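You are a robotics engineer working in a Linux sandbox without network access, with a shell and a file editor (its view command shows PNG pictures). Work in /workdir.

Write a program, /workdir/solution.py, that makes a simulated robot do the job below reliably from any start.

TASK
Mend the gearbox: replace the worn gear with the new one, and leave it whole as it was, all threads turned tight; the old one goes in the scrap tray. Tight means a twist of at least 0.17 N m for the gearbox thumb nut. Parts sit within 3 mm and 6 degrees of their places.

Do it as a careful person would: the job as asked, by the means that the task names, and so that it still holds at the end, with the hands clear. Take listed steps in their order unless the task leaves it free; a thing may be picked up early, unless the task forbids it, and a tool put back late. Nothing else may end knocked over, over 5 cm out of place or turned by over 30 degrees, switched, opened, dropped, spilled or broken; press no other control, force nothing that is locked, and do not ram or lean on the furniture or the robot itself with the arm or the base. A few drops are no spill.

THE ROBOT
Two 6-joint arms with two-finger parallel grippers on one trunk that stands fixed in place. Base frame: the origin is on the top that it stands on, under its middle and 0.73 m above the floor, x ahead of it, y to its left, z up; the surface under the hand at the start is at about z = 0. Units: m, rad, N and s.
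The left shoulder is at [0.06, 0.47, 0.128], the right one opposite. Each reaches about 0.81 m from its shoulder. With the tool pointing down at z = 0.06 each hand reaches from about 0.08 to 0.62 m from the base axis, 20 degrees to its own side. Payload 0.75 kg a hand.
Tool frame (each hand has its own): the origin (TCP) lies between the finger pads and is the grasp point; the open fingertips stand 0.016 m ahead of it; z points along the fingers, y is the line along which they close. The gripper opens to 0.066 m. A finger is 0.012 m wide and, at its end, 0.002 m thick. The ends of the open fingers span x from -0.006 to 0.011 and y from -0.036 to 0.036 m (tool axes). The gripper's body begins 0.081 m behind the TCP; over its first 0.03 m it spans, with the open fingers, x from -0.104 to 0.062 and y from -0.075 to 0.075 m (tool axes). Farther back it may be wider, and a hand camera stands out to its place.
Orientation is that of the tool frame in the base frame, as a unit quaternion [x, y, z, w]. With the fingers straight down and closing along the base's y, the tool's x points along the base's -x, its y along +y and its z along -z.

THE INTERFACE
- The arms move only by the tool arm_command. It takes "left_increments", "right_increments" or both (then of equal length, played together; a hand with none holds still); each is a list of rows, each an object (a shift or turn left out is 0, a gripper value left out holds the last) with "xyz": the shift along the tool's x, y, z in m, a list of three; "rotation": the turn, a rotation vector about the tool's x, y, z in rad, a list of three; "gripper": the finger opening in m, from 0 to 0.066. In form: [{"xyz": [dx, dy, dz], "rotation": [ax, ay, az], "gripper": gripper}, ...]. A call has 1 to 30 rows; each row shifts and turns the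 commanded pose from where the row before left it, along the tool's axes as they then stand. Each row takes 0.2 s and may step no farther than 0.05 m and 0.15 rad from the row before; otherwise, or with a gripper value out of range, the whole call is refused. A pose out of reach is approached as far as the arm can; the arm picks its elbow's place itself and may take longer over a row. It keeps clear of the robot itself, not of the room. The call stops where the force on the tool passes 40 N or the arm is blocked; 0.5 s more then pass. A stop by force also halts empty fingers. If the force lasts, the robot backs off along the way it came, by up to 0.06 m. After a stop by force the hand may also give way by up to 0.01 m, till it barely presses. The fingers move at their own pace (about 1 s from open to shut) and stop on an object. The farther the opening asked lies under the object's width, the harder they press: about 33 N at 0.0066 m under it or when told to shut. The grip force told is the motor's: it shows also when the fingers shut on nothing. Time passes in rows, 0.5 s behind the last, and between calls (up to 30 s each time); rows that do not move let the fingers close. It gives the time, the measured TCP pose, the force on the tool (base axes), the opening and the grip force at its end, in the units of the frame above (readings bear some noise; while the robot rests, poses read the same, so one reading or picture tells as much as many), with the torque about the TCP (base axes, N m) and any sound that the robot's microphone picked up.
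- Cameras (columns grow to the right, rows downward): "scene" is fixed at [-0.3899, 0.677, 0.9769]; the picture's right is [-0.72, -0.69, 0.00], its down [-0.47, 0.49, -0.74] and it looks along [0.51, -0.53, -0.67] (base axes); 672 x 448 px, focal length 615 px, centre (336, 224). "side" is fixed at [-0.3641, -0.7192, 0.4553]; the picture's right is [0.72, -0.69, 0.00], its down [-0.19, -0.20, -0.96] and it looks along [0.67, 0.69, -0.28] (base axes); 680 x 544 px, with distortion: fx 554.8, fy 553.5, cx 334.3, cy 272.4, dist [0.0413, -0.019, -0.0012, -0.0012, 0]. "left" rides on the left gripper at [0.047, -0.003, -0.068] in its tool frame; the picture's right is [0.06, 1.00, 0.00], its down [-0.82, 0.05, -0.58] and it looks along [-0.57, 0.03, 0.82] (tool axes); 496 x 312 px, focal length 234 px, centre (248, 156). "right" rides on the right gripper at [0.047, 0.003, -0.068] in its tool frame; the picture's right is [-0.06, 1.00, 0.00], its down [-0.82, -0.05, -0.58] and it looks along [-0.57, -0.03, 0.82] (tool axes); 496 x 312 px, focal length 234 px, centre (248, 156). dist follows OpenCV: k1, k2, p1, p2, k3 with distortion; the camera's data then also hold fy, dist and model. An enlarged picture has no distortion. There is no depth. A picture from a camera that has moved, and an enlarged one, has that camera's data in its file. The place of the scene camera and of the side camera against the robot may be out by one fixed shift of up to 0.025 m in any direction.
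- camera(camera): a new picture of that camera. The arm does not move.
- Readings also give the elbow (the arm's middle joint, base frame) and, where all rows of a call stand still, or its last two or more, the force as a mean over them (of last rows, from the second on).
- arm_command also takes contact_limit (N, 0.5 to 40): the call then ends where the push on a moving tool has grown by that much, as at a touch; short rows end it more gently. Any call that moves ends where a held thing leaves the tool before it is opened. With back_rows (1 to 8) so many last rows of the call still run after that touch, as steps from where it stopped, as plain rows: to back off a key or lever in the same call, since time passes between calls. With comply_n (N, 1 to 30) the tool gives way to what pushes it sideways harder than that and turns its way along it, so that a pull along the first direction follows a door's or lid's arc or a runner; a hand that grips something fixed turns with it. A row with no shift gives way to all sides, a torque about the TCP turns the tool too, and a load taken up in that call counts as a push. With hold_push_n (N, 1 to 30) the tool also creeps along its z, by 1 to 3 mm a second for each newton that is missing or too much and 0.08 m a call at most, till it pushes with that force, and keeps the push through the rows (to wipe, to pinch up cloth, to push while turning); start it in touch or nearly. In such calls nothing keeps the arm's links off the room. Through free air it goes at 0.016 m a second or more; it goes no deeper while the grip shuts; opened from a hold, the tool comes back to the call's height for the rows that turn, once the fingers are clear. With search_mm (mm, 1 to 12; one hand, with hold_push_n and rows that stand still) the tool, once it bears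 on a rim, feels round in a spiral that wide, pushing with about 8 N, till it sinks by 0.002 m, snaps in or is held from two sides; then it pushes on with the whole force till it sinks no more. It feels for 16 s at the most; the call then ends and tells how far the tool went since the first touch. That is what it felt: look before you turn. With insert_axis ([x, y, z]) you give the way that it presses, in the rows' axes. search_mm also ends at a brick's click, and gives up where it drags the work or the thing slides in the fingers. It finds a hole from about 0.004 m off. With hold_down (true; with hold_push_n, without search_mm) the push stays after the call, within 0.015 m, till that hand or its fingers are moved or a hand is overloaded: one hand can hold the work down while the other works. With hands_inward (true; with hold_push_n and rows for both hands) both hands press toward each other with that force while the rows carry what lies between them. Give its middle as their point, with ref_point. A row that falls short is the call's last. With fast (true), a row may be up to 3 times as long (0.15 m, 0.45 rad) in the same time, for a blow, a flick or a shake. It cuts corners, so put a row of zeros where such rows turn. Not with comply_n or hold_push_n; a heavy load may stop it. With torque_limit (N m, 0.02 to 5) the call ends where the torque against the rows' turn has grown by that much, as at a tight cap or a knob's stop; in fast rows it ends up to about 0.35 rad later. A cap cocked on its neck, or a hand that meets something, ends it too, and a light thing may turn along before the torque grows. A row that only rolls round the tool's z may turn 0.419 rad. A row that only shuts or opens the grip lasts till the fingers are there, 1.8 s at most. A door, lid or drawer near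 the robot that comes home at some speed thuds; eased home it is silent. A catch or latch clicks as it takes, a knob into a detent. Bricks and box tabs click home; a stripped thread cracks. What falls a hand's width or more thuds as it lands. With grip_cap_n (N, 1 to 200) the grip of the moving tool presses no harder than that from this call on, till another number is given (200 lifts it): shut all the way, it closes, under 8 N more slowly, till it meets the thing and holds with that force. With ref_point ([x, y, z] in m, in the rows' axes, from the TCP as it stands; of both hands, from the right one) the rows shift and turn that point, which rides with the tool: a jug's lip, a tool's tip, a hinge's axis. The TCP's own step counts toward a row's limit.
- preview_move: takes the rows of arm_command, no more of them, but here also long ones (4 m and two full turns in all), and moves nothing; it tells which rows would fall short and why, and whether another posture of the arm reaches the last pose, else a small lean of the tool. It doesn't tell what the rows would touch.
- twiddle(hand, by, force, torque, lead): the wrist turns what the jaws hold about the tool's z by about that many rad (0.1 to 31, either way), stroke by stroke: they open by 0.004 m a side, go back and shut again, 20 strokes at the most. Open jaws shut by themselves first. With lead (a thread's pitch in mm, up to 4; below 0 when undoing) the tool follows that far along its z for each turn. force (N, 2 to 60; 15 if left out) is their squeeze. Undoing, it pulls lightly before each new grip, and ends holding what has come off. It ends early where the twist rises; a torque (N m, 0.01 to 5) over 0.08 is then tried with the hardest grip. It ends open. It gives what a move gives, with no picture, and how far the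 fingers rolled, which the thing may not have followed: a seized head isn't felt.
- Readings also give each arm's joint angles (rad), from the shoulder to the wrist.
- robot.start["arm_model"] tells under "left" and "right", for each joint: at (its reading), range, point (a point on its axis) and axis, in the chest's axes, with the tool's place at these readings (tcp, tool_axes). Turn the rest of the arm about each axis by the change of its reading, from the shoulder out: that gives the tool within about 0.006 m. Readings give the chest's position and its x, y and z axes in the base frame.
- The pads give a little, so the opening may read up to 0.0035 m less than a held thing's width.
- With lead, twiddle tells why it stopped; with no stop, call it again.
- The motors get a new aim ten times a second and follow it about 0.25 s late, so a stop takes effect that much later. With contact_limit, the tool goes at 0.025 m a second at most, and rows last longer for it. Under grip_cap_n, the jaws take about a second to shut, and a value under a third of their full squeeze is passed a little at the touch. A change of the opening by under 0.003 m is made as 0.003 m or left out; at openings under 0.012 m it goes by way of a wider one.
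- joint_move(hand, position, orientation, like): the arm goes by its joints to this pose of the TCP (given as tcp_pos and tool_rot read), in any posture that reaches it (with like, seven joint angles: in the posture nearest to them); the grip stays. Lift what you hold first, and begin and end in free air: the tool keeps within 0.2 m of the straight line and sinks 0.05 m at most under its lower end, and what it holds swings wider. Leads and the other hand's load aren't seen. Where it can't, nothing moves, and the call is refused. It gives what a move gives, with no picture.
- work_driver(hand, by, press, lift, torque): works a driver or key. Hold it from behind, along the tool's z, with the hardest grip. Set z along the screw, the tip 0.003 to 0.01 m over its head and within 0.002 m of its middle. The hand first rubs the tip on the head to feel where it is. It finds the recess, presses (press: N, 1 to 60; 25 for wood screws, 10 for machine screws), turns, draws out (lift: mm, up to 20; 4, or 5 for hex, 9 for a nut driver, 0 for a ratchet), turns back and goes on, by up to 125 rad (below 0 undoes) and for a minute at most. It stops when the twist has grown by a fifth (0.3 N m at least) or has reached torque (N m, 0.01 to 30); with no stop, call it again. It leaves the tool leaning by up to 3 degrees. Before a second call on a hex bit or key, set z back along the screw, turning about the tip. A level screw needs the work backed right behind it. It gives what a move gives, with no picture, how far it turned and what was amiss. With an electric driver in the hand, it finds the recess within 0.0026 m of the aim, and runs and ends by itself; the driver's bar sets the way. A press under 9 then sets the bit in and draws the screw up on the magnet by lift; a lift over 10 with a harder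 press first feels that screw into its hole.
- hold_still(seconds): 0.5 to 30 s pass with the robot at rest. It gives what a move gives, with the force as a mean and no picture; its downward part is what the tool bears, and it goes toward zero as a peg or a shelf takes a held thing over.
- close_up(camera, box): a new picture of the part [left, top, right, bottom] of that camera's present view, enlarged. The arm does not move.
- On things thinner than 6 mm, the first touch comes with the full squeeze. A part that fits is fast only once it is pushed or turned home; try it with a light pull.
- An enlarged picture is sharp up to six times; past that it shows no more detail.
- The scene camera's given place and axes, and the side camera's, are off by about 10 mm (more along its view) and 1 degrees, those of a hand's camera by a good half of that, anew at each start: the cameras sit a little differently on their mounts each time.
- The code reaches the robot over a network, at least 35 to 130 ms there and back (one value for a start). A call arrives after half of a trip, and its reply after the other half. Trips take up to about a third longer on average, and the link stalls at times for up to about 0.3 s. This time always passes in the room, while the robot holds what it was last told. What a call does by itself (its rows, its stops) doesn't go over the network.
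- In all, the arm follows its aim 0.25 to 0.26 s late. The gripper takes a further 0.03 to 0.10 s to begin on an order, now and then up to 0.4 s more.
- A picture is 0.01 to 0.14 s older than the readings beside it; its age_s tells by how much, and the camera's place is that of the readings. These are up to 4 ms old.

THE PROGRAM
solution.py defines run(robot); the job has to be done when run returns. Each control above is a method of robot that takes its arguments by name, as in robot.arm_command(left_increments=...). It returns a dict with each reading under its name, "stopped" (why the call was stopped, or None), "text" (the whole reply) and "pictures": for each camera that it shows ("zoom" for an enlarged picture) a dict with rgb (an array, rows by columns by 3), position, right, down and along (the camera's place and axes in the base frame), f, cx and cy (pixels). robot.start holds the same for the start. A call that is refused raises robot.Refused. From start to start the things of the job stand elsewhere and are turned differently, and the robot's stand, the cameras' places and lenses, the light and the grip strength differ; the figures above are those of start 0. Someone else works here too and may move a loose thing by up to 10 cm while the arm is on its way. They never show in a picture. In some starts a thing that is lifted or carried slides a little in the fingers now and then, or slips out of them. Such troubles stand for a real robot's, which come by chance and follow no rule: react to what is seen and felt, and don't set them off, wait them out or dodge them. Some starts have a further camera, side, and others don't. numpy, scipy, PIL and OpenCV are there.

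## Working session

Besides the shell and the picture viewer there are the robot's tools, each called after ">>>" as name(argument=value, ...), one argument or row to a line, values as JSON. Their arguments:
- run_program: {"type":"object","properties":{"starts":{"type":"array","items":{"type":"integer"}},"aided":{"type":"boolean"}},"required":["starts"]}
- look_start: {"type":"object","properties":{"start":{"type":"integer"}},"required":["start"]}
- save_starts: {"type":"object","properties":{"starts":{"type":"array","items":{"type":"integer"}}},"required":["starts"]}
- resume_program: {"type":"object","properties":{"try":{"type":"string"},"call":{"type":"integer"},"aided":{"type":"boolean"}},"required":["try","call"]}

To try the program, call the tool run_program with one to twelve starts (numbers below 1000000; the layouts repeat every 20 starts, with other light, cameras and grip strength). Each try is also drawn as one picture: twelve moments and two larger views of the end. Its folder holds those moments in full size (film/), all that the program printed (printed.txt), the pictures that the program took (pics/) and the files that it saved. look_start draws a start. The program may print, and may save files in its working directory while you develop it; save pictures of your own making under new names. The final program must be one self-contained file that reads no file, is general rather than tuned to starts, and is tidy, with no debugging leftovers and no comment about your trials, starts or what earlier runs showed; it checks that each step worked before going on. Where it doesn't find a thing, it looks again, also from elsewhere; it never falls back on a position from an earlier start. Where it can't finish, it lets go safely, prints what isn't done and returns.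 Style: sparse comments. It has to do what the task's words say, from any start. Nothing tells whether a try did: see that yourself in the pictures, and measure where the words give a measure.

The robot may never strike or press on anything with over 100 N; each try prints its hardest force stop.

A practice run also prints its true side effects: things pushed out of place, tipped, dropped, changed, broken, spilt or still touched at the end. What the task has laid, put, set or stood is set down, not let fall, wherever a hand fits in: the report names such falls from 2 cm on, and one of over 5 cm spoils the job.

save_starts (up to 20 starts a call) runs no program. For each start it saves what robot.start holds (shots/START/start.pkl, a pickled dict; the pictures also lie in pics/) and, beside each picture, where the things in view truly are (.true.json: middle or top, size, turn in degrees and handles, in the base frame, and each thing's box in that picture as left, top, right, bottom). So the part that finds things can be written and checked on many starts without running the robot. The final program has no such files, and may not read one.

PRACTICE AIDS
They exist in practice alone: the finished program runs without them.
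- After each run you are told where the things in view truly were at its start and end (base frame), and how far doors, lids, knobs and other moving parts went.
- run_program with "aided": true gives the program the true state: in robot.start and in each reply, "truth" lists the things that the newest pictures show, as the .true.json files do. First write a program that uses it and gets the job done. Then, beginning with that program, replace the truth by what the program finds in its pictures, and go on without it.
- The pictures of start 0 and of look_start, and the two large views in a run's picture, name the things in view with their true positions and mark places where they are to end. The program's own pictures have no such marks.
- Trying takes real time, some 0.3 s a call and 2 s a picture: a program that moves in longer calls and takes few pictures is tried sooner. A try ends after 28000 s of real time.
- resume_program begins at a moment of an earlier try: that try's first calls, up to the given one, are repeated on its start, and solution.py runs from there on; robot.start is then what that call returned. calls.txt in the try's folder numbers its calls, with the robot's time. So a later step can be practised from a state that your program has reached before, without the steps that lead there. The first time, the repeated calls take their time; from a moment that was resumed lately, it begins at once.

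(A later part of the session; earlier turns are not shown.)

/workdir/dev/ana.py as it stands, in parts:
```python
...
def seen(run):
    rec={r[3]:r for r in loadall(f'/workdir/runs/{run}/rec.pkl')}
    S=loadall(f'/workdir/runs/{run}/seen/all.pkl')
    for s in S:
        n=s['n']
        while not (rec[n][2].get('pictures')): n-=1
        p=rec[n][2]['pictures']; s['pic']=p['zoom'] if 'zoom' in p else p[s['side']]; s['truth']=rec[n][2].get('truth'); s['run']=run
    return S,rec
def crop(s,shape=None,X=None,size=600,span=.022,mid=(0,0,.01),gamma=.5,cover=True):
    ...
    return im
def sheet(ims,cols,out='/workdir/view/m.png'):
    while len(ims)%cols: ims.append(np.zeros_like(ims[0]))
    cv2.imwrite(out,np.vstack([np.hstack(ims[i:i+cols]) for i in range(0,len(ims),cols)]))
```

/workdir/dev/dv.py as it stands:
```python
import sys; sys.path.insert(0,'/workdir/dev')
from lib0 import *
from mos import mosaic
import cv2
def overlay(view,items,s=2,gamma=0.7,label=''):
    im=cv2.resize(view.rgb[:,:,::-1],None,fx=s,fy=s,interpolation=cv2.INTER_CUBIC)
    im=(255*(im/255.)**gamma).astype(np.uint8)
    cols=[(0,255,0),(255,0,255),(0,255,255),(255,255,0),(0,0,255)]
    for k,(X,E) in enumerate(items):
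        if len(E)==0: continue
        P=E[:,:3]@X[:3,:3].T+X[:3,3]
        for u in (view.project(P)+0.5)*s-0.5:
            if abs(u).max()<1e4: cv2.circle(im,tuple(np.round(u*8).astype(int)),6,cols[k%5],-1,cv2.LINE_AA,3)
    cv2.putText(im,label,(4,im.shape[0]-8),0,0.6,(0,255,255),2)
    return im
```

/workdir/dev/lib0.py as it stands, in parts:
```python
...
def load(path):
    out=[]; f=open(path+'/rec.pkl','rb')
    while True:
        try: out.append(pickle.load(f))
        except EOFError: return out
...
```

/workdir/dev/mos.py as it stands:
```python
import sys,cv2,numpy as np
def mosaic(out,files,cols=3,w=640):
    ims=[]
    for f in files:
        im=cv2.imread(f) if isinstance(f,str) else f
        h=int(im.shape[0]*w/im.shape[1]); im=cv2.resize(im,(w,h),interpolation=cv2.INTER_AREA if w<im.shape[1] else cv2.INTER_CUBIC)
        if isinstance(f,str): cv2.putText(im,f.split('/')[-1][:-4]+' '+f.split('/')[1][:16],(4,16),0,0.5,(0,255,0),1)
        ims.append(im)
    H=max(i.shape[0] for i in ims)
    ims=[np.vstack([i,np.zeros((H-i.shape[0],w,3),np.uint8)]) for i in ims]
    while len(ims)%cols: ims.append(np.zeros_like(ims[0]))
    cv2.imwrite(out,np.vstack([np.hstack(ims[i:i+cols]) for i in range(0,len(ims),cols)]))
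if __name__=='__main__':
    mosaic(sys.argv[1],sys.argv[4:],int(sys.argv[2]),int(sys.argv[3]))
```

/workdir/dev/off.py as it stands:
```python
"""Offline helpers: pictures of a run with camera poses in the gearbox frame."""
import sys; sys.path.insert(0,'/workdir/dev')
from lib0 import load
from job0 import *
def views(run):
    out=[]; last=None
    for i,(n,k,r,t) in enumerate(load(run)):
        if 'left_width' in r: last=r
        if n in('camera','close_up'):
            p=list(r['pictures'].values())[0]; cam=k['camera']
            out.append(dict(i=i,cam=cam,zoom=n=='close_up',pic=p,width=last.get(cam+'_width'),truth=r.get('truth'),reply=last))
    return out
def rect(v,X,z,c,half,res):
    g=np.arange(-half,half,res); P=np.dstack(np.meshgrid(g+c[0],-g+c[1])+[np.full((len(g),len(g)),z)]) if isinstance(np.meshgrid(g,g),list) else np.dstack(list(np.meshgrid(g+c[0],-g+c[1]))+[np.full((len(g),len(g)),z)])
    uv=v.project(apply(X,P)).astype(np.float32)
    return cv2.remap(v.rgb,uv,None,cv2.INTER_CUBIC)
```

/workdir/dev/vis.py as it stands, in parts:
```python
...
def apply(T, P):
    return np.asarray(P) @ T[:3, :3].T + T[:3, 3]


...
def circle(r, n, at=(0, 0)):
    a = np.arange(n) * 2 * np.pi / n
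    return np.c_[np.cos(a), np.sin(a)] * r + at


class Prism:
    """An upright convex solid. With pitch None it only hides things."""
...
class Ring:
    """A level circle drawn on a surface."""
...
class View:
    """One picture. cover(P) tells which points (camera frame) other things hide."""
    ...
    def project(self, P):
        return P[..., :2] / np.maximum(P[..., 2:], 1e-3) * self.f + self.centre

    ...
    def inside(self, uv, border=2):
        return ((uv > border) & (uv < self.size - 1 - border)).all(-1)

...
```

```bash
cd /workdir; cat dev/cogfit.py | head -30; python3 - <<'E'
import pickle,numpy as np
np.set_printoptions(precision=1,suppress=True,linewidth=220)
D=pickle.load(open('/tmp/fric.pkl','rb'))
last=None
for s in D['018_start63','right']:
    if 181<=s['n']<=203 and len(s['aims']):
        print(s['n'],'q',s['q']*1e3,'raw',s['raw']*1e3,'F',s['F'])
        print('    ',[np.round((a-s['q0'])*1e3,1).tolist() for a in s['aims']])
E
```

```text
import sys; sys.path.insert(0,'/workdir/dev')
from off import *
from dv import overlay, mosaic
def teeth(n,z,a=.13,b=.36,add=1,ded=1.25,ph=0):
    r=n/2*MM; an=(np.arange(n)[:,None]+[-b,-a,a,b]).ravel()*2*np.pi/n+ph
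    P=level(np.c_[np.cos(an),np.sin(an)]*np.tile([r-ded*MM,r+add*MM,r+add*MM,r-ded*MM],n)[:,None],z)
    return strokes(P,np.roll(P,-1,0),1.)
V=views('/workdir/runs/011_start4')
Z={v['i']:v for v in V}
out=[]
for i in [v["i"] for v in V if v["zoom"]][:3]:
    v=View(Z[i]['pic']); t=[o for o in Z[i]['truth'] if o['name']=='new gear'][0]
    small=dict(Z[i]['pic']); k=5; small['rgb']=cv2.resize(small['rgb'],None,fx=1/k,fy=1/k,interpolation=cv2.INTER_AREA); s=small['rgb'].shape[1]/v.size[0]
    small['rgb']=cv2.resize(Z[i]['pic']['rgb'][:310,:495],None,fx=1/k,fy=1/k,interpolation=cv2.INTER_AREA)
    for key in('f','cx','cy'): small[key]/=k
    sv=View(small)
    X=inv(v.told)@pose(np.array(t['centre'])-[0,0.002,.009],turn([14*DEG,0,0]))
    coarse=Shape([Prism(circle(.022,32),0,.009,foot=False),Prism(circle(.010,24),.009,.019),Ring(.0033,.019,n=12)])
    f=locate([(sv,coarse,None)],X,spread(6,6,6,6,6,.1))
    best=None
    for ph in range(4):
        X0=f.X@step(np.array([0,0,0,0,0,ph/4*2*np.pi/44]))
        E=np.vstack([teeth(44,.009),Ring(.0033,.019,n=24).samples])
        g=refine([(v,lambda e:E,None)],X0,X0,spread(1,1,2,3,3,2),widths=(5,3,2,1.2,.8))
        if best is None or g.hits>best.hits: best=g
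    print(i,f.share,best.share,np.round(gap(f.X,best.X)/U,2))
    from scipy.optimize import minimize
    def resid(E,X):
        uv,n,J=v.draw(X,E); D,W=v.candidates(uv,n,4); j=np.argmax(W*np.exp(-.5*(D/2)**2),1); r=np.arange(len(D))
        return D[r,j]/np.linalg.norm(J[:,:3],axis=1)*1e3, W[r,j]
182 q [1238.7  594.1 1087.4   38.8 1439.9  248.5] raw [1239.  593. 1087.   38. 1440.  250.] F [-0.7, -2.8, -1.2]
     [[-3.9, 16.4, 20.6, 13.1, -19.8, 6.1], [-6.1, 17.7, 37.6, 22.8, -38.7, 12.8], [-6.1, 17.7, 37.6, 22.8, -38.7, 12.8], [-5.3, 1.8, 30.0, 19.0, -36.4, 9.2]]
185 q [1238.4  595.  1090.5   29.  1439.   246.2] raw [1239.  593. 1093.   30. 1438.  246.] F [3.1, 6.6, 2.4]
     [[-3.1, -19.3, -4.9, -7.1, 6.5, -9.9], [-3.1, -19.3, -4.9, -7.1, 6.5, -9.9], [-3.1, -3.7, -4.9, -3.1, 4.3, -6.2]]
186 q [1237.1  594.7 1091.    35.4 1442.1  248.3] raw [1237.  593. 1093.   35. 1442.  248.] F [-1.6, -2.6, -2.0]
     [[-3.1, -24.6, -4.9, 13.5, 3.9, -3.6], [-3.1, -24.6, -4.9, 13.5, 3.9, -3.6], [-3.1, -7.6, -4.9, 10.0, 3.9, -3.6]]
187 q [1236.8  594.4 1096.    38.1 1433.8  249.1] raw [1237.  593. 1098.   37. 1431.  248.] F [2.1, 5.4, -0.8]
     [[-3.1, -27.0, -4.9, 10.2, -2.5, -3.6], [-3.1, -27.0, -4.9, 10.2, -2.5, -3.6], [-3.1, -8.9, -4.9, 6.7, 0.0, -3.6]]
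188 q [1237.4  592.5 1098.9   39.  1434.5  247.3] raw [1237.  592. 1101.   38. 1433.  248.] F [3.3, 9.9, 3.1]
     [[-3.1, -31.8, -4.9, 8.5, 5.9, -3.6], [-3.1, -31.8, -4.9, 8.5, 5.9, -3.6], [-3.1, -12.9, -4.9, 4.9, 5.9, -3.6]]
189 q [1237.7  581.1 1115.9   33.4 1422.8  247.9] raw [1237.  581. 1117.   35. 1422.  248.] F [2.7, 8.0, 1.2]
     [[-3.1, -33.6, -4.9, -0.7, -0.3, -3.6], [-3.1, -33.6, -4.9, -0.7, -0.3, -3.6], [-3.1, -13.7, -4.9, 2.9, 1.4, -3.6]]
190 q [1233.4  579.6 1121.6   44.2 1413.2  251.1] raw [1234.  579. 1124.   44. 1412.  251.] F [0.1, -0.7, 6.1]
     [[-5.3, 17.7, 4.1, 11.8, 1.5, 1.5], [-6.7, 24.3, 6.2, 16.7, -7.6, 3.6], [-7.6, 28.7, 7.4, 19.9, -13.4, 4.9], [-7.6, 28.7, 7.4, 19.9, -13.4, 4.9], [-6.3, 9.6, -0.2, 17.0, -12.0, 1.1]]
191 q [1233.6  578.6 1099.2   45.2 1447.   244.2] raw [1234.  578. 1101.   45. 1445.  244.] F [-0.2, 3.0, 0.1]
     [[-3.1, -27.5, -25.7, 5.6, 26.1, -8.0], [-3.1, -29.9, -39.3, 5.6, 42.2, -8.6], [-3.1, -29.9, -39.3, 5.6, 42.2, -8.6], [-3.1, -10.8, -31.8, 5.6, 40.8, -4.8]]
192 q [1233.1  579.2 1056.8   44.1 1487.2  248.4] raw [1234.  579. 1056.   44. 1487.  248.] F [0.1, -0.9, -0.7]
     [[-1.0, 18.8, -60.2, 1.9, 46.8, 5.7], [-1.0, 18.8, -60.2, 1.9, 46.8, 5.7], [-2.3, -0.3, -52.6, 4.8, 45.4, 1.9]]
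195 q [1234.   587.4 1089.5   43.4 1444.6  252.1] raw [1234.  586. 1093.   44. 1443.  251.] F [-2.7, -6.9, -2.5]
     [[-2.3, 19.5, 12.1, 5.7, -7.6, 2.2], [0.1, 23.8, 27.7, 5.7, -29.3, 4.0], [0.1, 26.9, 37.3, 5.7, -43.0, 5.2], [0.1, 26.9, 37.3, 5.7, -43.0, 5.2], [-1.5, 6.2, 28.6, 5.7, -41.6, 1.3]]
198 q [1234.1  597.6 1086.8   45.4 1445.   252.4] raw [1234.  597. 1087.   45. 1445.  251.] F [0.3, 0.6, -1.1]
     [[-2.3, 20.7, -6.0, 10.6, -0.3, -2.7], [-2.3, 20.7, -6.0, 10.6, -0.3, -2.7], [-2.3, -0.3, -6.0, 7.6, 1.4, -2.7]]
199 q [1235.6  596.2 1088.3   45.3 1440.4  251. ] raw [1236.  597. 1087.   45. 1442.  251.] F [1.8, 3.9, -0.9]
     [[-2.4, -30.8, -6.0, 5.7, -1.5, -2.7], [-2.4, -30.8, -6.0, 5.7, -1.5, -2.7], [-2.3, -11.3, -6.0, 5.7, 0.7, -2.7]]
200 q [1237.8  595.8 1091.6   41.7 1439.3  248.4] raw [1237.  595. 1093.   42. 1438.  250.] F [2.8, 7.8, 1.2]
     [[-2.4, -33.0, -6.0, -0.8, 4.2, -2.7], [-2.4, -33.0, -6.0, -0.8, 4.2, -2.7], [-2.3, -12.2, -6.0, 2.1, 4.2, -2.7]]
201 q [1237.5  585.1 1098.4   36.  1432.8  249.5] raw [1237.  583. 1103.   35. 1429.  250.] F [0.5, 0.1, -1.3]
     [[-2.4, -37.0, -6.0, -2.2, 0.1, -2.7], [-2.4, -37.0, -6.0, -2.2, 0.1, -2.7], [-2.3, -15.2, -6.0, 0.7, 2.2, -2.7]]
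202 q [1238.6  582.1 1103.9   39.5 1428.1  244.7] raw [1239.  583. 1103.   38. 1429.  244.] F [1.2, 1.5, 0.0]
     [[-2.4, -7.4, -6.0, 10.2, 2.0, -8.6], [-2.4, -7.4, -6.0, 10.2, 2.0, -8.6], [-2.4, -7.4, -6.0, 7.3, 3.8, -4.6]]
203 q [1237.8  581.  1120.    43.9 1404.3  249.7] raw [1237.  581. 1119.   44. 1405.  250.] F [-2.7, -5.8, 0.0]
     [[-4.7, 16.0, 6.4, 8.6, 0.3, 4.0], [-6.0, 20.1, 12.0, 10.2, -8.3, 6.7], [-7.4, 24.3, 17.5, 11.8, -16.9, 9.4], [-8.1, 26.8, 20.5, 12.8, -21.8, 11.0], [-8.1, 26.8, 20.5, 12.8, -21.8, 11.0], [-6.5, 5.7, 11.6, 10.2, -20.2, 7.5]]
```

```bash
cd /workdir; cat > /tmp/fr.py <<'E'
import pickle,numpy as np
np.set_printoptions(precision=2,suppress=True,linewidth=220)
D=pickle.load(open('/tmp/fric.pkl','rb'))
A=np.array([s['raw']-s['q'] for k in D for s in D[k] if len(s['aims'])]); print('raw-q sd',A.std(0)*1e3,'mean',A.mean(0)*1e3)
for k in list(D)[:6]:
    A=np.array([s['raw']-s['q'] for s in D[k] if len(s['aims'])]); print(k,np.diff(A,axis=0).std(0)*1e3/1.41, A.mean(0)*1e3)
# small 3-row moves
rows=[]
for k in D:
    for s in D[k]:
        if len(s['aims'])==3 and not s['stop'] and np.abs(s['aims']-s['q0']).max()<.06 and np.allclose(s['aims'][0],s['aims'][1],atol=1e-5):
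            rows.append(np.r_[s['aims'][0]-s['q0'],s['aims'][2]-s['q0'],s['q']-s['q0'],s['q0']])
R=np.array(rows); R[:,:18]*=1e3; print(len(R))
for j in range(6):
    still=np.abs(R[:,j]-R[:,6+j])<.01
    X=np.c_[R[still,:6],np.ones(still.sum())]; y=R[still,12+j]
    b=np.linalg.lstsq(X,y,rcond=None)[0]; print(j,still.sum(),'sd %.2f'%y.std(),'coef',b,'res %.2f'%(y-X@b).std())
import matplotlib; matplotlib.use('Agg'); import matplotlib.pyplot as P
f,a=P.subplots(2,3,figsize=(18,10))
for j in range(6):
    still=np.abs(R[:,j]-R[:,6+j])<.01
    x=a.flat[j]; x.plot(R[still,j],R[still,12+j],'r.',ms=3); x.plot(R[~still,j],R[~still,12+j],'b.',ms=3); x.grid(); x.set_title(str(j))
P.savefig('view/m.png',dpi=80)
E
python3 /tmp/fr.py
```

```text
raw-q sd [1.7  0.96 1.38 3.29 1.66 3.71] mean [ 0.07  0.05 -0.09  0.02  0.11 -0.06]
('018_start60', 'left') [0.77 0.84 1.   0.9  1.26 1.19] [ 0.16 -0.02  0.14 -0.14 -0.46  0.27]
('018_start60', 'right') [0.7  0.73 1.06 0.85 1.3  1.27] [-0.23 -0.04  0.3   0.21 -0.41  0.14]
('018_start62', 'left') [1.   0.7  1.05 0.93 1.07 1.1 ] [ 0.34  0.28 -0.76 -0.15  0.69  0.46]
('018_start62', 'right') [ 3.95  1.18  2.22 13.81  2.21 14.92] [ 1.04 -0.49  0.19 -0.03  1.15 -2.06]
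('018_start63', 'left') [0.59 0.83 1.01 0.92 1.29 1.13] [ 0.08 -0.13  0.64 -0.05 -0.67  0.3 ]
('018_start63', 'right') [0.66 0.87 1.18 1.08 1.3  1.32] [ 0.01 -0.28  0.6  -0.13 -0.35 -0.2 ]
1216
0 837 sd 0.90 coef [ 0.04 -0.   -0.01 -0.01  0.   -0.01  0.09] res 0.88
1 313 sd 0.99 coef [ 0.03  0.02 -0.    0.   -0.    0.01 -0.01] res 0.98
2 438 sd 1.96 coef [-0.02 -0.02  0.01 -0.02  0.    0.01 -0.05] res 1.91
3 267 sd 1.96 coef [ 0.01 -0.01 -0.01  0.   -0.01 -0.03 -0.48] res 1.94
4 129 sd 2.42 coef [ 0.15  0.02  0.03  0.01  0.17 -0.02  0.25] res 2.28
5 301 sd 3.33 coef [ 0.19  0.01 -0.02 -0.03 -0.02  0.04  1.2 ] res 3.28Traceback (most recent call last):
  File "/tmp/fr.py", line 18, in <module>
    import matplotlib; matplotlib.use('Agg'); import matplotlib.pyplot as P
    ^^^^^^^^^^^^^^^^^
ModuleNotFoundError: No module named 'matplotlib'
```

```bash
cd /workdir; python3 - <<'E'
import glob,re,numpy as np
N=[];fin=[]
for d in sorted(glob.glob('runs/018_*')):
    L=open(d+'/log.txt').read().split('\n'); n=0; last=None
    for i,l in enumerate(L):
        if 'settle' in l: n+=1; last=l
        elif 'went' in l: went=l
        else:
            if n: N.append((n-1,l.split()[0] if l else '')); 
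            if l.startswith('ENTER') and 'nut' not in l:
                h=float(re.findall(r'-?\d+\.\d*',l)[0]); bad=h>(32 if 'gear' in l else 12.5)
                print('BAD' if bad else '   ',d[-2:],l[6:12],h,n-1,re.sub(r' +',' ',last[10:]),re.sub(r' +',' ',went[went.index('['):went.index('rest')]))
            n=0
for k in set(k for n,k in N): print(k,np.bincount([n for n,kk in N if kk==k]))
E
```

```text
BAD 60 new ge 34.9 3  left [-0.1 0.2 -0.7 -0.4 0. -0.1] [ -0.5 6.7 26.5 0.5 -39. -0. ] short [-0.5 10.5 9.6 0.4 -2.8 -1.1] 
BAD 60 new ge 35.4 0  left [-0.2 -0.1 0.6 -0. -0.3 0. ] [ 2.5 9.8 19.1 -4.8 -30.3 5.9] short [ 1.6 8.9 13.2 -0.4 -5.4 0.8] 
    60 new ge 28.9 1  left [ 0.3 0.3 0.5 0.1 -0.3 -0.1] [ 1.3 10.5 18.4 -5.3 -28.8 2.9] short [-0.4 -2.5 7.5 -0.5 -5.4 -2.7] 
    60 middle 26.9 1  left [ 0.2 0.3 1.4 -0.2 0. -0.1] [ -0.9 5. 22.1 -0.1 -29.7 -1.2] short [-1.1 -2.6 0.7 0.2 1.5 -1.8] 
    60 bridge 3.7 1  left [-0.1 0.2 0.4 0. -0.1 -0.1] [ 0.5 9.5 18.9 -1.1 -28. 0.5] short [ 0.6 -7.7 -3. 1.1 5.6 0.8] 
BAD 63 new ge 36.1 5  right [ 0.1 2.8 2.8 0.2 0.6 -0.1] [ -2.3 11. 3.3 8.2 -14.8 3.4] short [ 1. 16.8 -0.9 0.6 -11.1 1.5] 
BAD 63 new ge 35.6 5  right [ 1.3 0.5 0.1 -0.1 0.3 0.1] [ -3.4 10.8 14.1 4.2 -22.1 7. ] short [-3.4 14.2 1.5 0.7 -3.4 3.5] 
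    63 new ge 28.6 0  right [ 0.2 0.2 -0.3 0.2 0. -0.1] [ -0.9 4. 26.9 1.3 -33.5 1. ] short [-0.3 1.8 -0.6 -1.2 -0.9 -0.1] 
    63 middle 31.1 5  right [ 0.2 -0. 1.4 0.1 -0.3 -0.1] [ 1.2 4.1 22.7 -3. -29.8 -1.5] short [-2.3 0.5 10.4 4.5 -7.4 2.6] 
BAD 63 bridge 15.6 5  right [ 0.2 1. 2.1 0.5 0.1 -0.3] [ -1. 5.7 19.5 3.5 -31.7 -1.1] short [ 2. 14.3 2.7 -3.6 -8.2 -3.3] 
    63 bridge 8.5 5  right [-0.8 -0.2 0.4 -0.1 0.4 0.2] [ -1. 10.3 16.2 4.9 -22.9 5.8] short [ 0.1 0.4 0.7 -4.9 1.3 1.4] 
    65 new ge 27.8 4  right [-0.2 -0.3 1.1 0.3 -0.1 0.4] [ -0. 0.5 28.7 -0.1 -34.1 5.7] short [-0.7 -1.5 2. 1.6 -0.3 -4. ] 
BAD 65 middle 35.4 2  right [ 0.1 -0.2 -0.9 -0.2 0.1 0.2] [ -0.4 11.3 20.4 0.5 -27.9 3.7] short [-0.4 15.9 1.1 1.9 -6.3 4.1] 
BAD 65 middle 33.9 1  right [-0.3 -0.2 -0.8 0.1 0.1 -0.1] [ -0.4 7.2 26.8 2.2 -35.1 0.1] short [ 0.4 10.6 4. -1.2 -2.3 0.5] 
    65 middle 26.6 0  right [-0. -0.1 0.7 0.2 -0.1 0. ] [ 0.5 4.2 25. -0.9 -32.7 -0.1] short [-0.1 -2.5 -0. 0.8 1.7 0.3] 
    65 bridge 7.8 5  right [ 0.6 -0.8 -0.3 0. 0.1 -0.1] [ -1.4 8.2 22.3 1. -30.6 1.2] short [ 0.6 -1.4 1. -4.5 3.1 0.7] 
    66 new ge 27.1 5  right [ 0.1 0.6 -0.1 0.6 0.3 -0.1] [ -2.9 1.8 30.3 7.8 -38.3 3.6] short [ 0.5 -1.9 0.8 -3.3 0.6 -3. ] 
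    66 middle 26.8 5  right [ 0. -0.4 -0.1 0.3 -0.1 -0.1] [ -0.9 1.9 30.3 1.2 -37.3 0.6] short [ 0.6 -1.1 -1.8 -1.9 3.3 -2.5] 
    66 bridge 8.4 5  right [-0.4 0.5 -0.2 0.2 0.3 -0.2] [ -1. 9. 20. 5.1 -29.7 1. ] short [ 0.2 3.1 -4.3 -5.7 6.8 -0.3] 
    67 new ge 28.1 4  right [-0.1 0.4 0.7 0.1 0.5 0.1] [ -3.8 11.7 15.5 7.7 -26.4 6.6] short [-2. -0.2 1.3 1.5 1.6 5.4] 
BAD 67 middle 35.5 5  right [ 0.5 0.3 0.7 -0.4 -0.5 -0.2] [ 5. 13.8 14.7 -10.3 -25.8 -12.2] short [ -2.6 16.1 6.1 2.1 -12.4 3.7] 
BAD 67 middle 34.3 2  right [-0.2 -0.3 0.8 0. -0.4 0. ] [ 3.7 8.2 22.1 -5.9 -33.2 -5.4] short [-1.2 16. 2. 2.3 -1.5 0.2] 
    67 middle 28.1 3  right [ 0.4 0.1 -0.1 0. -0.3 -0. ] [ 1.5 11. 21.1 -4.5 -34.1 -3.5] short [-2. -0.6 1.8 1.3 0.3 1.2] 
    67 bridge 9.1 2  right [ 0.1 -0.3 -0.1 -0.1 0.1 -0. ] [ 0.1 13.6 18.2 0. -29.9 -0.6] short [-0.7 -1.4 5.5 1.3 -0. -1.4] 
    70 new ge 31.5 5  left [ 0.3 -0.8 0.9 -0.1 -0.3 -0. ] [ 1.4 7.4 19. -3. -29.7 1.1] short [-0.3 8. -0.3 1.6 -2.5 1. ] 
    70 middle 26.1 4  left [-0.2 -0.3 -0. 0.3 0.4 -0.1] [ 0.1 11.3 13.7 1.7 -19. -1.7] short [ 0.9 -1.9 -2.3 -2.6 0.3 -0.7] 
    70 bridge 7.4 2  left [ 0.2 -0.1 1.3 -0.1 -0. 0. ] [ 0.1 5.3 20.8 0.9 -27.9 -1.1] short [ 0.9 4.5 -9.5 1. 4.6 -1.1] 
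    71 new ge 28.5 4  right [-0.1 -0.2 0. 0.2 0.4 -0. ] [ -3.3 11.1 18.8 6.3 -29.3 5.2] short [-1.1 1.7 -0.1 -1.8 5. -2.8] 
    71 middle 25.9 5  right [-0.2 0.5 -0.1 -0.1 0.3 -0. ] [ -0.9 14.9 15.3 2.9 -26.3 1.2] short [ 1. -2.2 -4. -1.9 3.6 -0.8] 
    71 bridge 7.0 5  right [ 0.3 0. 0.1 -0.2 -0.1 -0. ] [ 0.9 13.8 17.1 -2.6 -29.8 -2.7] short [-1.7 -0.5 -2.9 5.1 1.7 2.9] 
    72 new ge 27.7 5  right [ 0.4 0.8 3.3 0.2 -0. -0.1] [ 0.1 1.9 17.4 0.5 -22.3 0. ] short [ 0.1 4. -7.7 0.1 8.3 0.9] 
    72 middle 28.0 5  right [ 0.9 1.3 0.6 0.3 0.3 -0. ] [ -3.2 8.2 17.8 6. -28.5 3.8] short [-0.7 0.2 0.5 1.2 2.8 0.3] 
    72 bridge 7.6 2  right [-0.3 0.1 -0.5 0.1 -0. 0.1] [ -0. 6.9 23.5 0.5 -31.9 1.2] short [-0.3 -1.4 0.8 0. 3.3 -1.6] 
    75 new ge 27.1 0  left [ 0.1 -0.4 -0.1 0. 0. -0.1] [ -0. 6. 22.4 -0.1 -28.1 0. ] short [ 0.5 0.1 -2.7 -2.3 1.4 -0.2] 
    75 middle 31.7 1  right [ 0.1 0.3 1.4 -0.2 0. 0. ] [ 0.4 6. 18.3 -1.1 -22.1 -0.1] short [-1.4 6.2 2.1 3.4 -2.6 0.6] 
    75 bridge 8.2 5  right [ 0.2 -0.3 1. 0.4 0.1 -0.1] [ -1.7 1.1 27.8 4.1 -33. 2.3] short [-0.1 1.4 -2.7 -2.1 2.1 -0.7] 
    76 new ge 28.7 5  right [-0.4 0.7 1.5 0.3 -0.1 -0.1] [ 1.3 2.9 23.7 -0.6 -31.6 -3.1] short [-1. 3.6 -2.9 2.6 2.8 2.6] 
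    76 middle 28.4 5  right [-0.3 0.1 0.2 0.1 0.3 -0.2] [ -1.3 7.4 20.9 4.5 -28.2 0.1] short [-0.1 0.1 2. 0. -3.5 3.9] 
    76 bridge 6.8 1  right [-0. -0.1 0.4 0. 0.1 0.1] [ -1.1 8.7 19.3 1.7 -28.1 3.2] short [ 0.2 -5.2 4.1 -0.5 0.2 2.2] 
BAD 79 new ge 36.1 5  left [ 0. 0.2 -0.9 -0.6 0.1 0.2] [ -3.5 4.2 31.7 6.8 -42.8 -1.7] short [-1.1 11.9 9.9 -5.4 -7.8 -0.6] 
    79 new ge 27.4 1  left [ 0.3 0.2 0.5 -0.2 -0. 0. ] [ -1. 6.7 21.7 1. -30.6 -1.2] short [ 0.7 2.5 -5.5 1.7 2.2 0.5] 
    79 middle 26.6 1  left [ 0.1 0.1 -1.3 -0.1 0. -0.2] [ -0.6 5.6 29.6 0.5 -36.8 -4. ] short [ 0.4 -4.5 3.2 0.2 -2.5 -4. ] 
    79 bridge 11.9 5  left [-0. -0.1 1.4 0.1 -0. -0. ] [ 0.5 8.2 16.3 -0.9 -23.8 -0.1] short [-0. 8.8 -1.2 0. -2.9 0.4] 
    79 bridge 7.1 4  left [ 0.1 0. 0.3 0.1 -0.1 0. ] [ 0.5 8.4 19.2 -1.6 -27.3 1.1] short [ 1.5 -0.5 -2.3 0.5 4.6 1.3] 
look [ 3 12  8  5  0  3]
TIGHT [3 5 3 5 2 4]
STROKE [73 75 56 31 13 30]
GRIP [ 0 29 21 14 11 24]
STOP [11  8  1  0  1  1]
ENTER [ 7  9  9  9  5 28]
```

```bash
cd /workdir; for d in runs/018_*; do echo -n "${d: -2} "; grep -B1 "^SEAT" $d/log.txt | grep -v "^--" | awk '/see/{a=$3; sh=$5} /SEAT/{s=$0; sub(/^SEAT /,"",s); sub(/\] [0-9.]+ \[.*/,"]",s); gsub(/ +/," ",s); printf "%s %s %s | ", a, sh, s}'; echo; done
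```

```text
60 l 0.61 new gear [ 0.2 -0.2 0.2] | l 0.56 middle gear [ 0.1 -0.4 -0.1] | l 0.64 bridge [0.5 0.1 0. ] | 
62 
63 r 0.69 new gear [-0.2 1.3 0.2] | r 0.67 middle gear [-0.1 1.4 1.1] | r 0.79 bridge [-0.1 0.7 0.5] | 
65 r 0.55 new gear [0.3 0.9 0.3] | r 0.48 middle gear [0.1 1.9 0.2] | r 0.80 bridge [0.3 1.1 0.3] | 
66 r 0.68 new gear [0.1 0.3 0.6] | r 0.64 middle gear [0.3 1.5 0.3] | r 0.77 bridge [-0.6 0.7 0.4] | 
67 r 0.62 new gear [-0. 0.2 0.2] | r 0.57 middle gear [ 0.1 2.1 -0.1] | r 0.80 bridge [0. 1.5 0.3] | 
70 l 0.62 new gear [-0.3 0.4 0.7] | l 0.57 middle gear [0.3 0.4 0.2] | l 0.75 bridge [-0.3 0.8 0.4] | 
71 r 0.45 new gear [ 0.1 -0.6 0. ] | r 0.47 middle gear [ 0.3 -0.3 0.1] | r 0.80 bridge [-0.2 0. 0.3] | 
72 r 0.60 new gear [0.2 0.3 0.4] | r 0.63 middle gear [-0.1 1.5 0.3] | r 0.78 bridge [0.4 1. 0.4] | 
75 l 0.67 new gear [-0.1 0.1 0.2] | r 0.63 middle gear [-0.1 0.3 0.2] | r 0.83 bridge [-0.6 0.1 0.2] | 
76 r 0.63 new gear [0.2 1. 0.6] | r 0.60 middle gear [-0.1 0.4 0.5] | r 0.80 bridge [0.8 1.1 0.6] | 
79 l 0.70 new gear [0.2 1. 0.3] | l 0.58 middle gear [ 0.4 -0.1 0.4] | l 0.72 bridge [-0.4 1. 3.8] | l 0.66 bridge [ 0.7 -0.5 0.5] | 
```

```bash
cd /workdir; awk '/STEP 7/,/STEP 8/' runs/018_start67/log.txt | grep -E "look|see|ENTER|SEAT" | cut -c1-200; ls runs/018_start67/seen | tr '\n' ' '
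```

```text
 see  178_middle r 320.8 0.62 158 col 1.00 moved [-0.1  0.7  0.1 -0.6  0.2  0.1] at [ 240.5 -282.7    9.2] tilt 0.6 [([0.238, -0.284, 0.024], 0)]
 see  180_middle r 323.4 0.59 123 col 0.85 moved [-0.3 -0.   0.  -0.6  0.1 -0.1] at [ 240.8 -282.3    9.2] tilt 0.6 [([0.238, -0.284, 0.024], 0)]
 look 185 r 331.3 0.65 67 surprise [ 0.5  2.2 -0.2 -0.7  0.2  0.2] at [ -4.2  -1.5 130.6] G [ 177.7 -114.5    0.8] m [ 1.   0.  -0.2  0.2]
 see  186_middle r 331.3 0.53 86 col 0.60 moved [ 0.1  0.1  0.  -0.6 -0.1 -0.1] at [ 173.4 -116.7   96.1] tilt 1.0 [([0.171, -0.118, 0.111], 1)]
 look 188 r 333.6 0.62 77 surprise [-0.1  0.7 -0.2 -0.2  0.   0. ] at [  0.3  -0.5 113.7] G [ 177.7 -114.6    0.7] m [ 1.   0.  -0.2  0.2]
 see  189_middle r 333.6 0.56 90 col 0.60 moved [ 0.1  0.1 -0.1 -0.2  0.1 -0. ] at [ 178.  -116.    79.2] tilt 0.7 [([0.175, -0.117, 0.094], 0)]
ENTER middle gear 35.5 [-2.1 -1.7 10.9]
 look 198 r 344.5 0.64 66 surprise [ 0.   2.1 -0.2 -0.7  0.1  0.1] at [ -0.8  -0.5 130.9] G [ 177.7 -114.6    0.7] m [ 1.   0.  -0.2  0.2]
 see  199_middle r 344.5 0.51 83 col 0.60 moved [ 1.2 -0.1 -0.4  0.2  2.8  0. ] at [ 177.2 -117.    96.7] tilt 3.0 [([0.174, -0.118, 0.112], 3)]
 look 201 r 346.8 0.68 77 surprise [ 0.2  0.4  0.  -0.1  0.2 -0.1] at [  0.2  -0.3 116.4] G [ 177.8 -114.7    0.6] m [ 1.   0.  -0.2  0.2]
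 see  202_middle r 346.8 0.53 86 col 0.60 moved [ 0.2  0.  -0.2 -0.1  0.1  0. ] at [ 178.1 -115.4   82.5] tilt 0.3 [([0.176, -0.117, 0.097], 0)]
ENTER middle gear 34.3 [0.6 0.  0.9]
 look 208 r 354.2 0.63 55 surprise [-0.1  2.1 -0.2 -0.4  0.2 -0. ] at [ -0.8   1.4 132.5] G [ 177.8 -114.7    0.6] m [ 1.   0.  -0.2  0.2]
 see  209_middle r 354.2 0.50 81 col 0.60 moved [-0.1 -0.   0.1  0.1  0.1 -0. ] at [ 177.2 -113.4   98.4] tilt 0.1 [([0.174, -0.115, 0.113], 1)]
 look 211 r 356.5 0.66 76 surprise [ 0.4  0.3  0.  -0.2  0.2 -0. ] at [ -0.5  -1.1 115.2] G [ 178.  -115.1    0.7] m [ 1.   0.  -0.2  0.2]
 see  212_middle r 356.5 0.55 88 col 0.60 moved [ 0.1  0.  -0.1 -0.1  0.  -0. ] at [ 177.8 -116.8   81.3] tilt 0.3 [([0.175, -0.118, 0.096], 0)]
 look 214 r 358.4 0.68 72 surprise [ 0.3  0.8 -0.1 -0.1  0.1  0.1] at [ -0.2   1.8 118.1] G [ 178.  -115.1    0.7] m [ 1.   0.  -0.2  0.2]
 see  215_middle r 358.4 0.56 90 col 0.60 moved [-0.  -0.   0.1  0.  -0.   0. ] at [ 178.  -113.5   84.1] tilt 0.1 [([0.175, -0.115, 0.099], 1)]
ENTER middle gear 28.1 [ 0.2  0.3 -2.7]
 look 221 r 366.8 0.64 80 surprise [ 0.4 -0.   0.2  0.   0.1 -0.1] at [-0.4  2.6 76.9] G [ 178.  -115.2    0.7] m [ 1.   0.  -0.2  0.2]
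 see  222_middle r 366.8 0.57 92 col 0.55 moved [ 0.2 -0.  -0.1  0.   0.4  0. ] at [ 177.9 -113.1   43.1] tilt 0.3 [([0.175, -0.115, 0.058], 0)]
SEAT middle gear [ 0.1  2.1 -0.1] 0.3 [0.2 0.7 3. ]
006_look.jpg 010_look.jpg 010_scrap.jpg 014_look.jpg 015_new.jpg 017_look.jpg 019_look.jpg 021_look.jpg 025_look.jpg 025_thumb.jpg 035_look.jpg 035_thumb.jpg 042_look.jpg 042_thumb.jpg 048_look.jpg 048_thumb.jpg 052_look.jpg 052_thumb.jpg 057_thumb.jpg 061_thumb.jpg 063_look.jpg 065_look.jpg 068_look.jpg 068_thumb.jpg 074_look.jpg 074_thumb.jpg 082_look.jpg 082_thumb.jpg 087_look.jpg 087_thumb.jpg 092_look.jpg 092_thumb.jpg 097_thumb.jpg 101_thumb.jpg 103_look.jpg 105_look.jpg 113_bridge.jpg 117_bridge.jpg 119_look.jpg 121_look.jpg 126_middle.jpg 130_middle.jpg 132_look.jpg 134_look.jpg 142_look.jpg 143_worn.jpg 144_scrap.jpg 146_worn.jpg 150_worn.jpg 152_scrap.jpg 154_new.jpg 157_new.jpg 162_look.jpg 163_new.jpg 165_look.jpg 166_new.jpg 173_look.jpg 174_new.jpg 178_middle.jpg 180_middle.jpg 185_look.jpg 186_middle.jpg 188_look.jpg 189_middle.jpg 198_look.jpg 199_middle.jpg 201_look.jpg 202_middle.jpg 208_look.jpg 209_middle.jpg 211_look.jpg 212_middle.jpg 214_look.jpg 215_middle.jpg 221_look.jpg 222_middle.jpg 226_bridge.jpg 228_bridge.jpg 237_bridge.jpg 237_look.jpg 239_bridge.jpg 239_look.jpg 244_bridge.jpg 244_look.jpg 249_thumb.jpg 251_thumb.jpg 259_look.jpg 259_thumb.jpg 262_look.jpg 262_thumb.jpg 268_look.jpg 268_thumb.jpg 275_look.jpg 275_thumb.jpg 284_look.jpg 291_look.jpg 293_look.jpg 295_look.jpg 297_look.jpg 300_look.jpg 300_thumb.jpg 307_look.jpg 307_thumb.jpg 315_look.jpg 315_thumb.jpg 339_look.jpg 339_thumb.jpg 343_thumb.jpg 348_look.jpg 349_thumb.jpg 351_thumb.jpg 353_thumb.jpg 359_look.jpg 359_thumb.jpg 362_look.jpg 362_thumb.jpg 369_look.jpg 369_thumb.jpg 372_look.jpg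 372_thumb.jpg 380_look.jpg 380_thumb.jpg 388_look.jpg 388_thumb.jpg 415_look.jpg 415_thumb.jpg all.pkl 
```

```bash
cd /workdir; d=runs/018_start67/seen; python3 dev/mos.py view/m.png 2 744 $d/165_look.jpg $d/173_look.jpg $d/185_look.jpg $d/188_look.jpg $d/221_look.jpg $d/239_look.jpg
```

```text
(no output)
```

View /workdir/view/m.png

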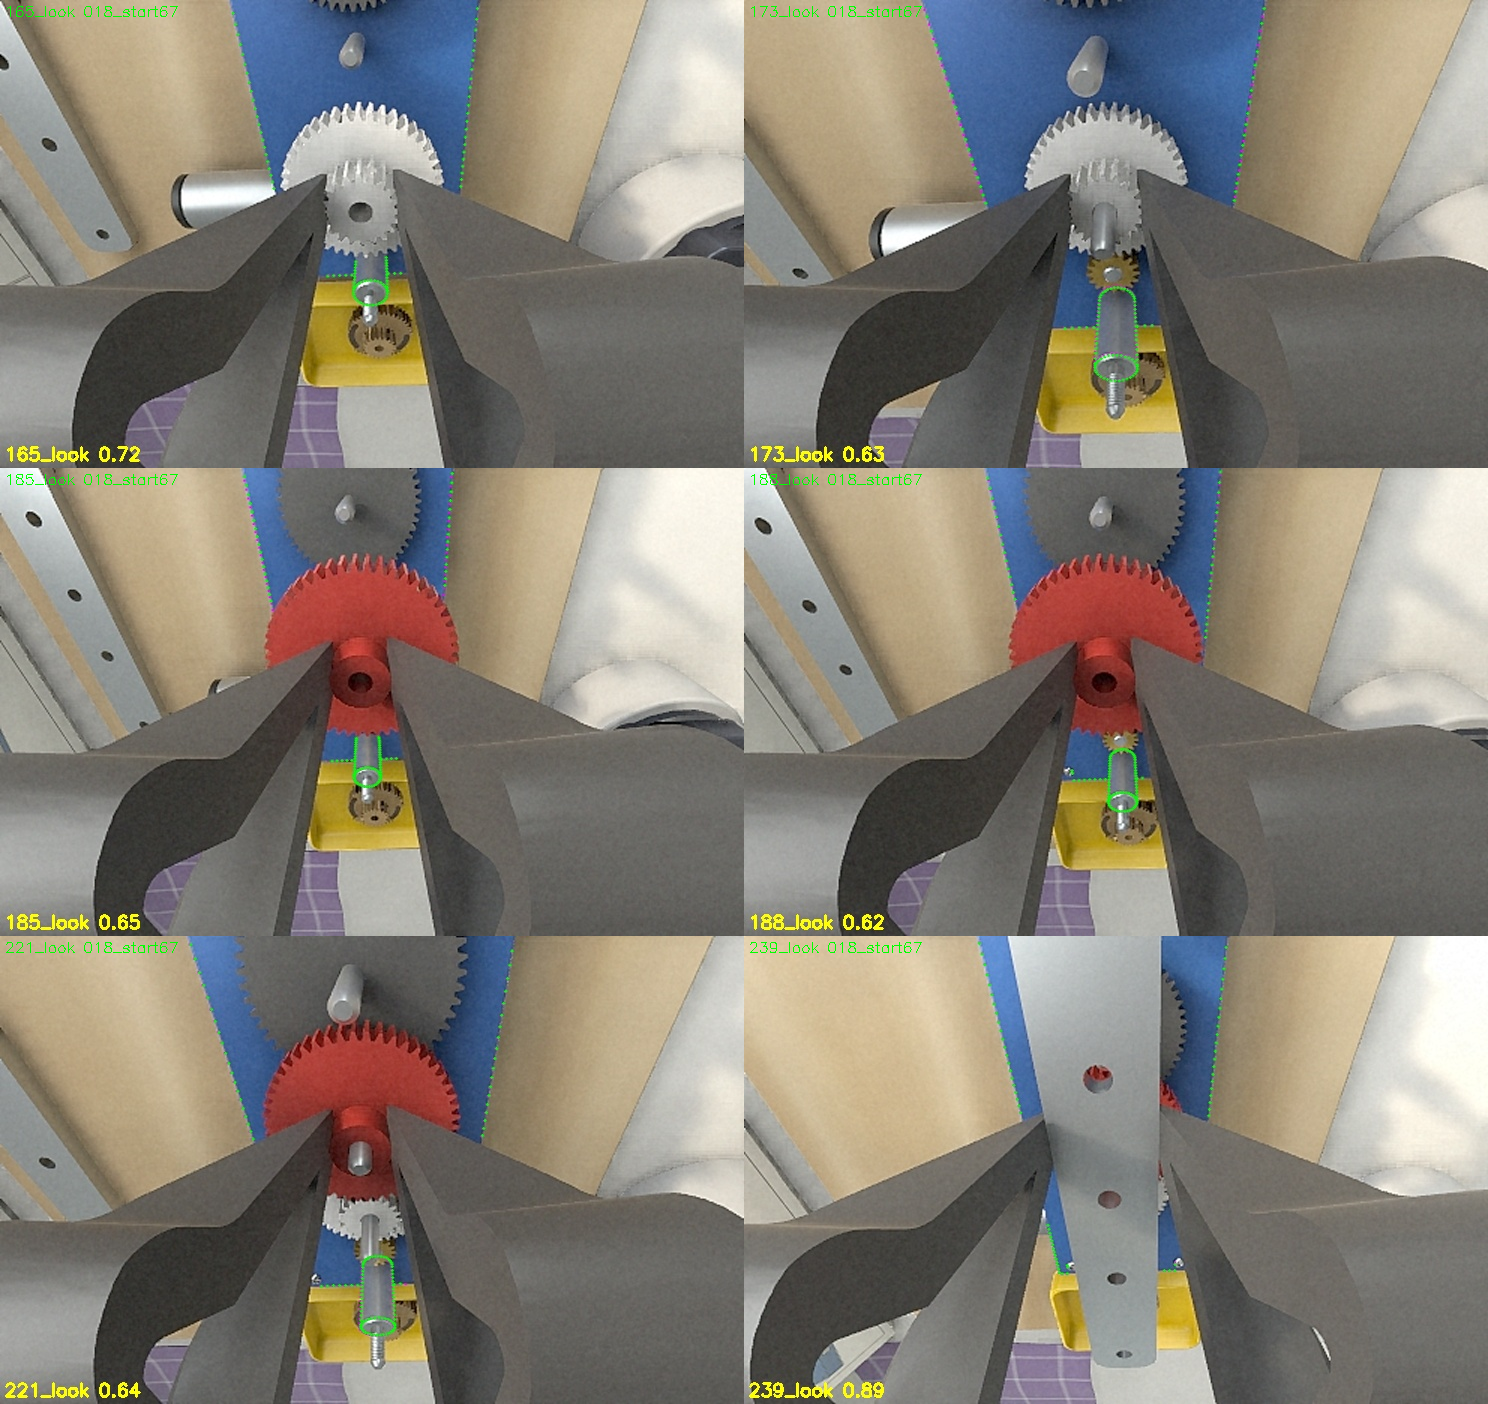

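```bash
cd /workdir; cat > /tmp/sh.py <<'E'
import sys; sys.path.insert(0,'/workdir/dev')
from ana import *
ims=[]
for run in('018_start67','018_start60','018_start79'):
    S,rec=seen(run)
    L=open(f'/workdir/runs/{run}/log.txt').read().split('\n'); st=[int(l.split('call')[1].split()[0]) for l in L if l.startswith('=== STEP')]
    for s in S:
        if s['kind']=='look' and st[4]<s['n']<st[8]:
            v=View(s['pic'])
            for y in(-SHAFT,0,SHAFT):
                c=apply(s['X'],(0,y,.07))
                if v.inside(v.project(c),15) and v.project(c)[1]<90 and c[2]<.11:
                    sh=[Prism(circle(.003,16,(0,y)),CASE_TOP,.077,1.5*MM),Ring(.002,.078,(0,y),10)]
                    ims.append(crop(s,sh,size=300,span=.011,mid=(0,y,.07),gamma=.9))
print(len(ims)); sheet(ims[:24],6)
E
python3 /tmp/sh.py
```

```text
14
```

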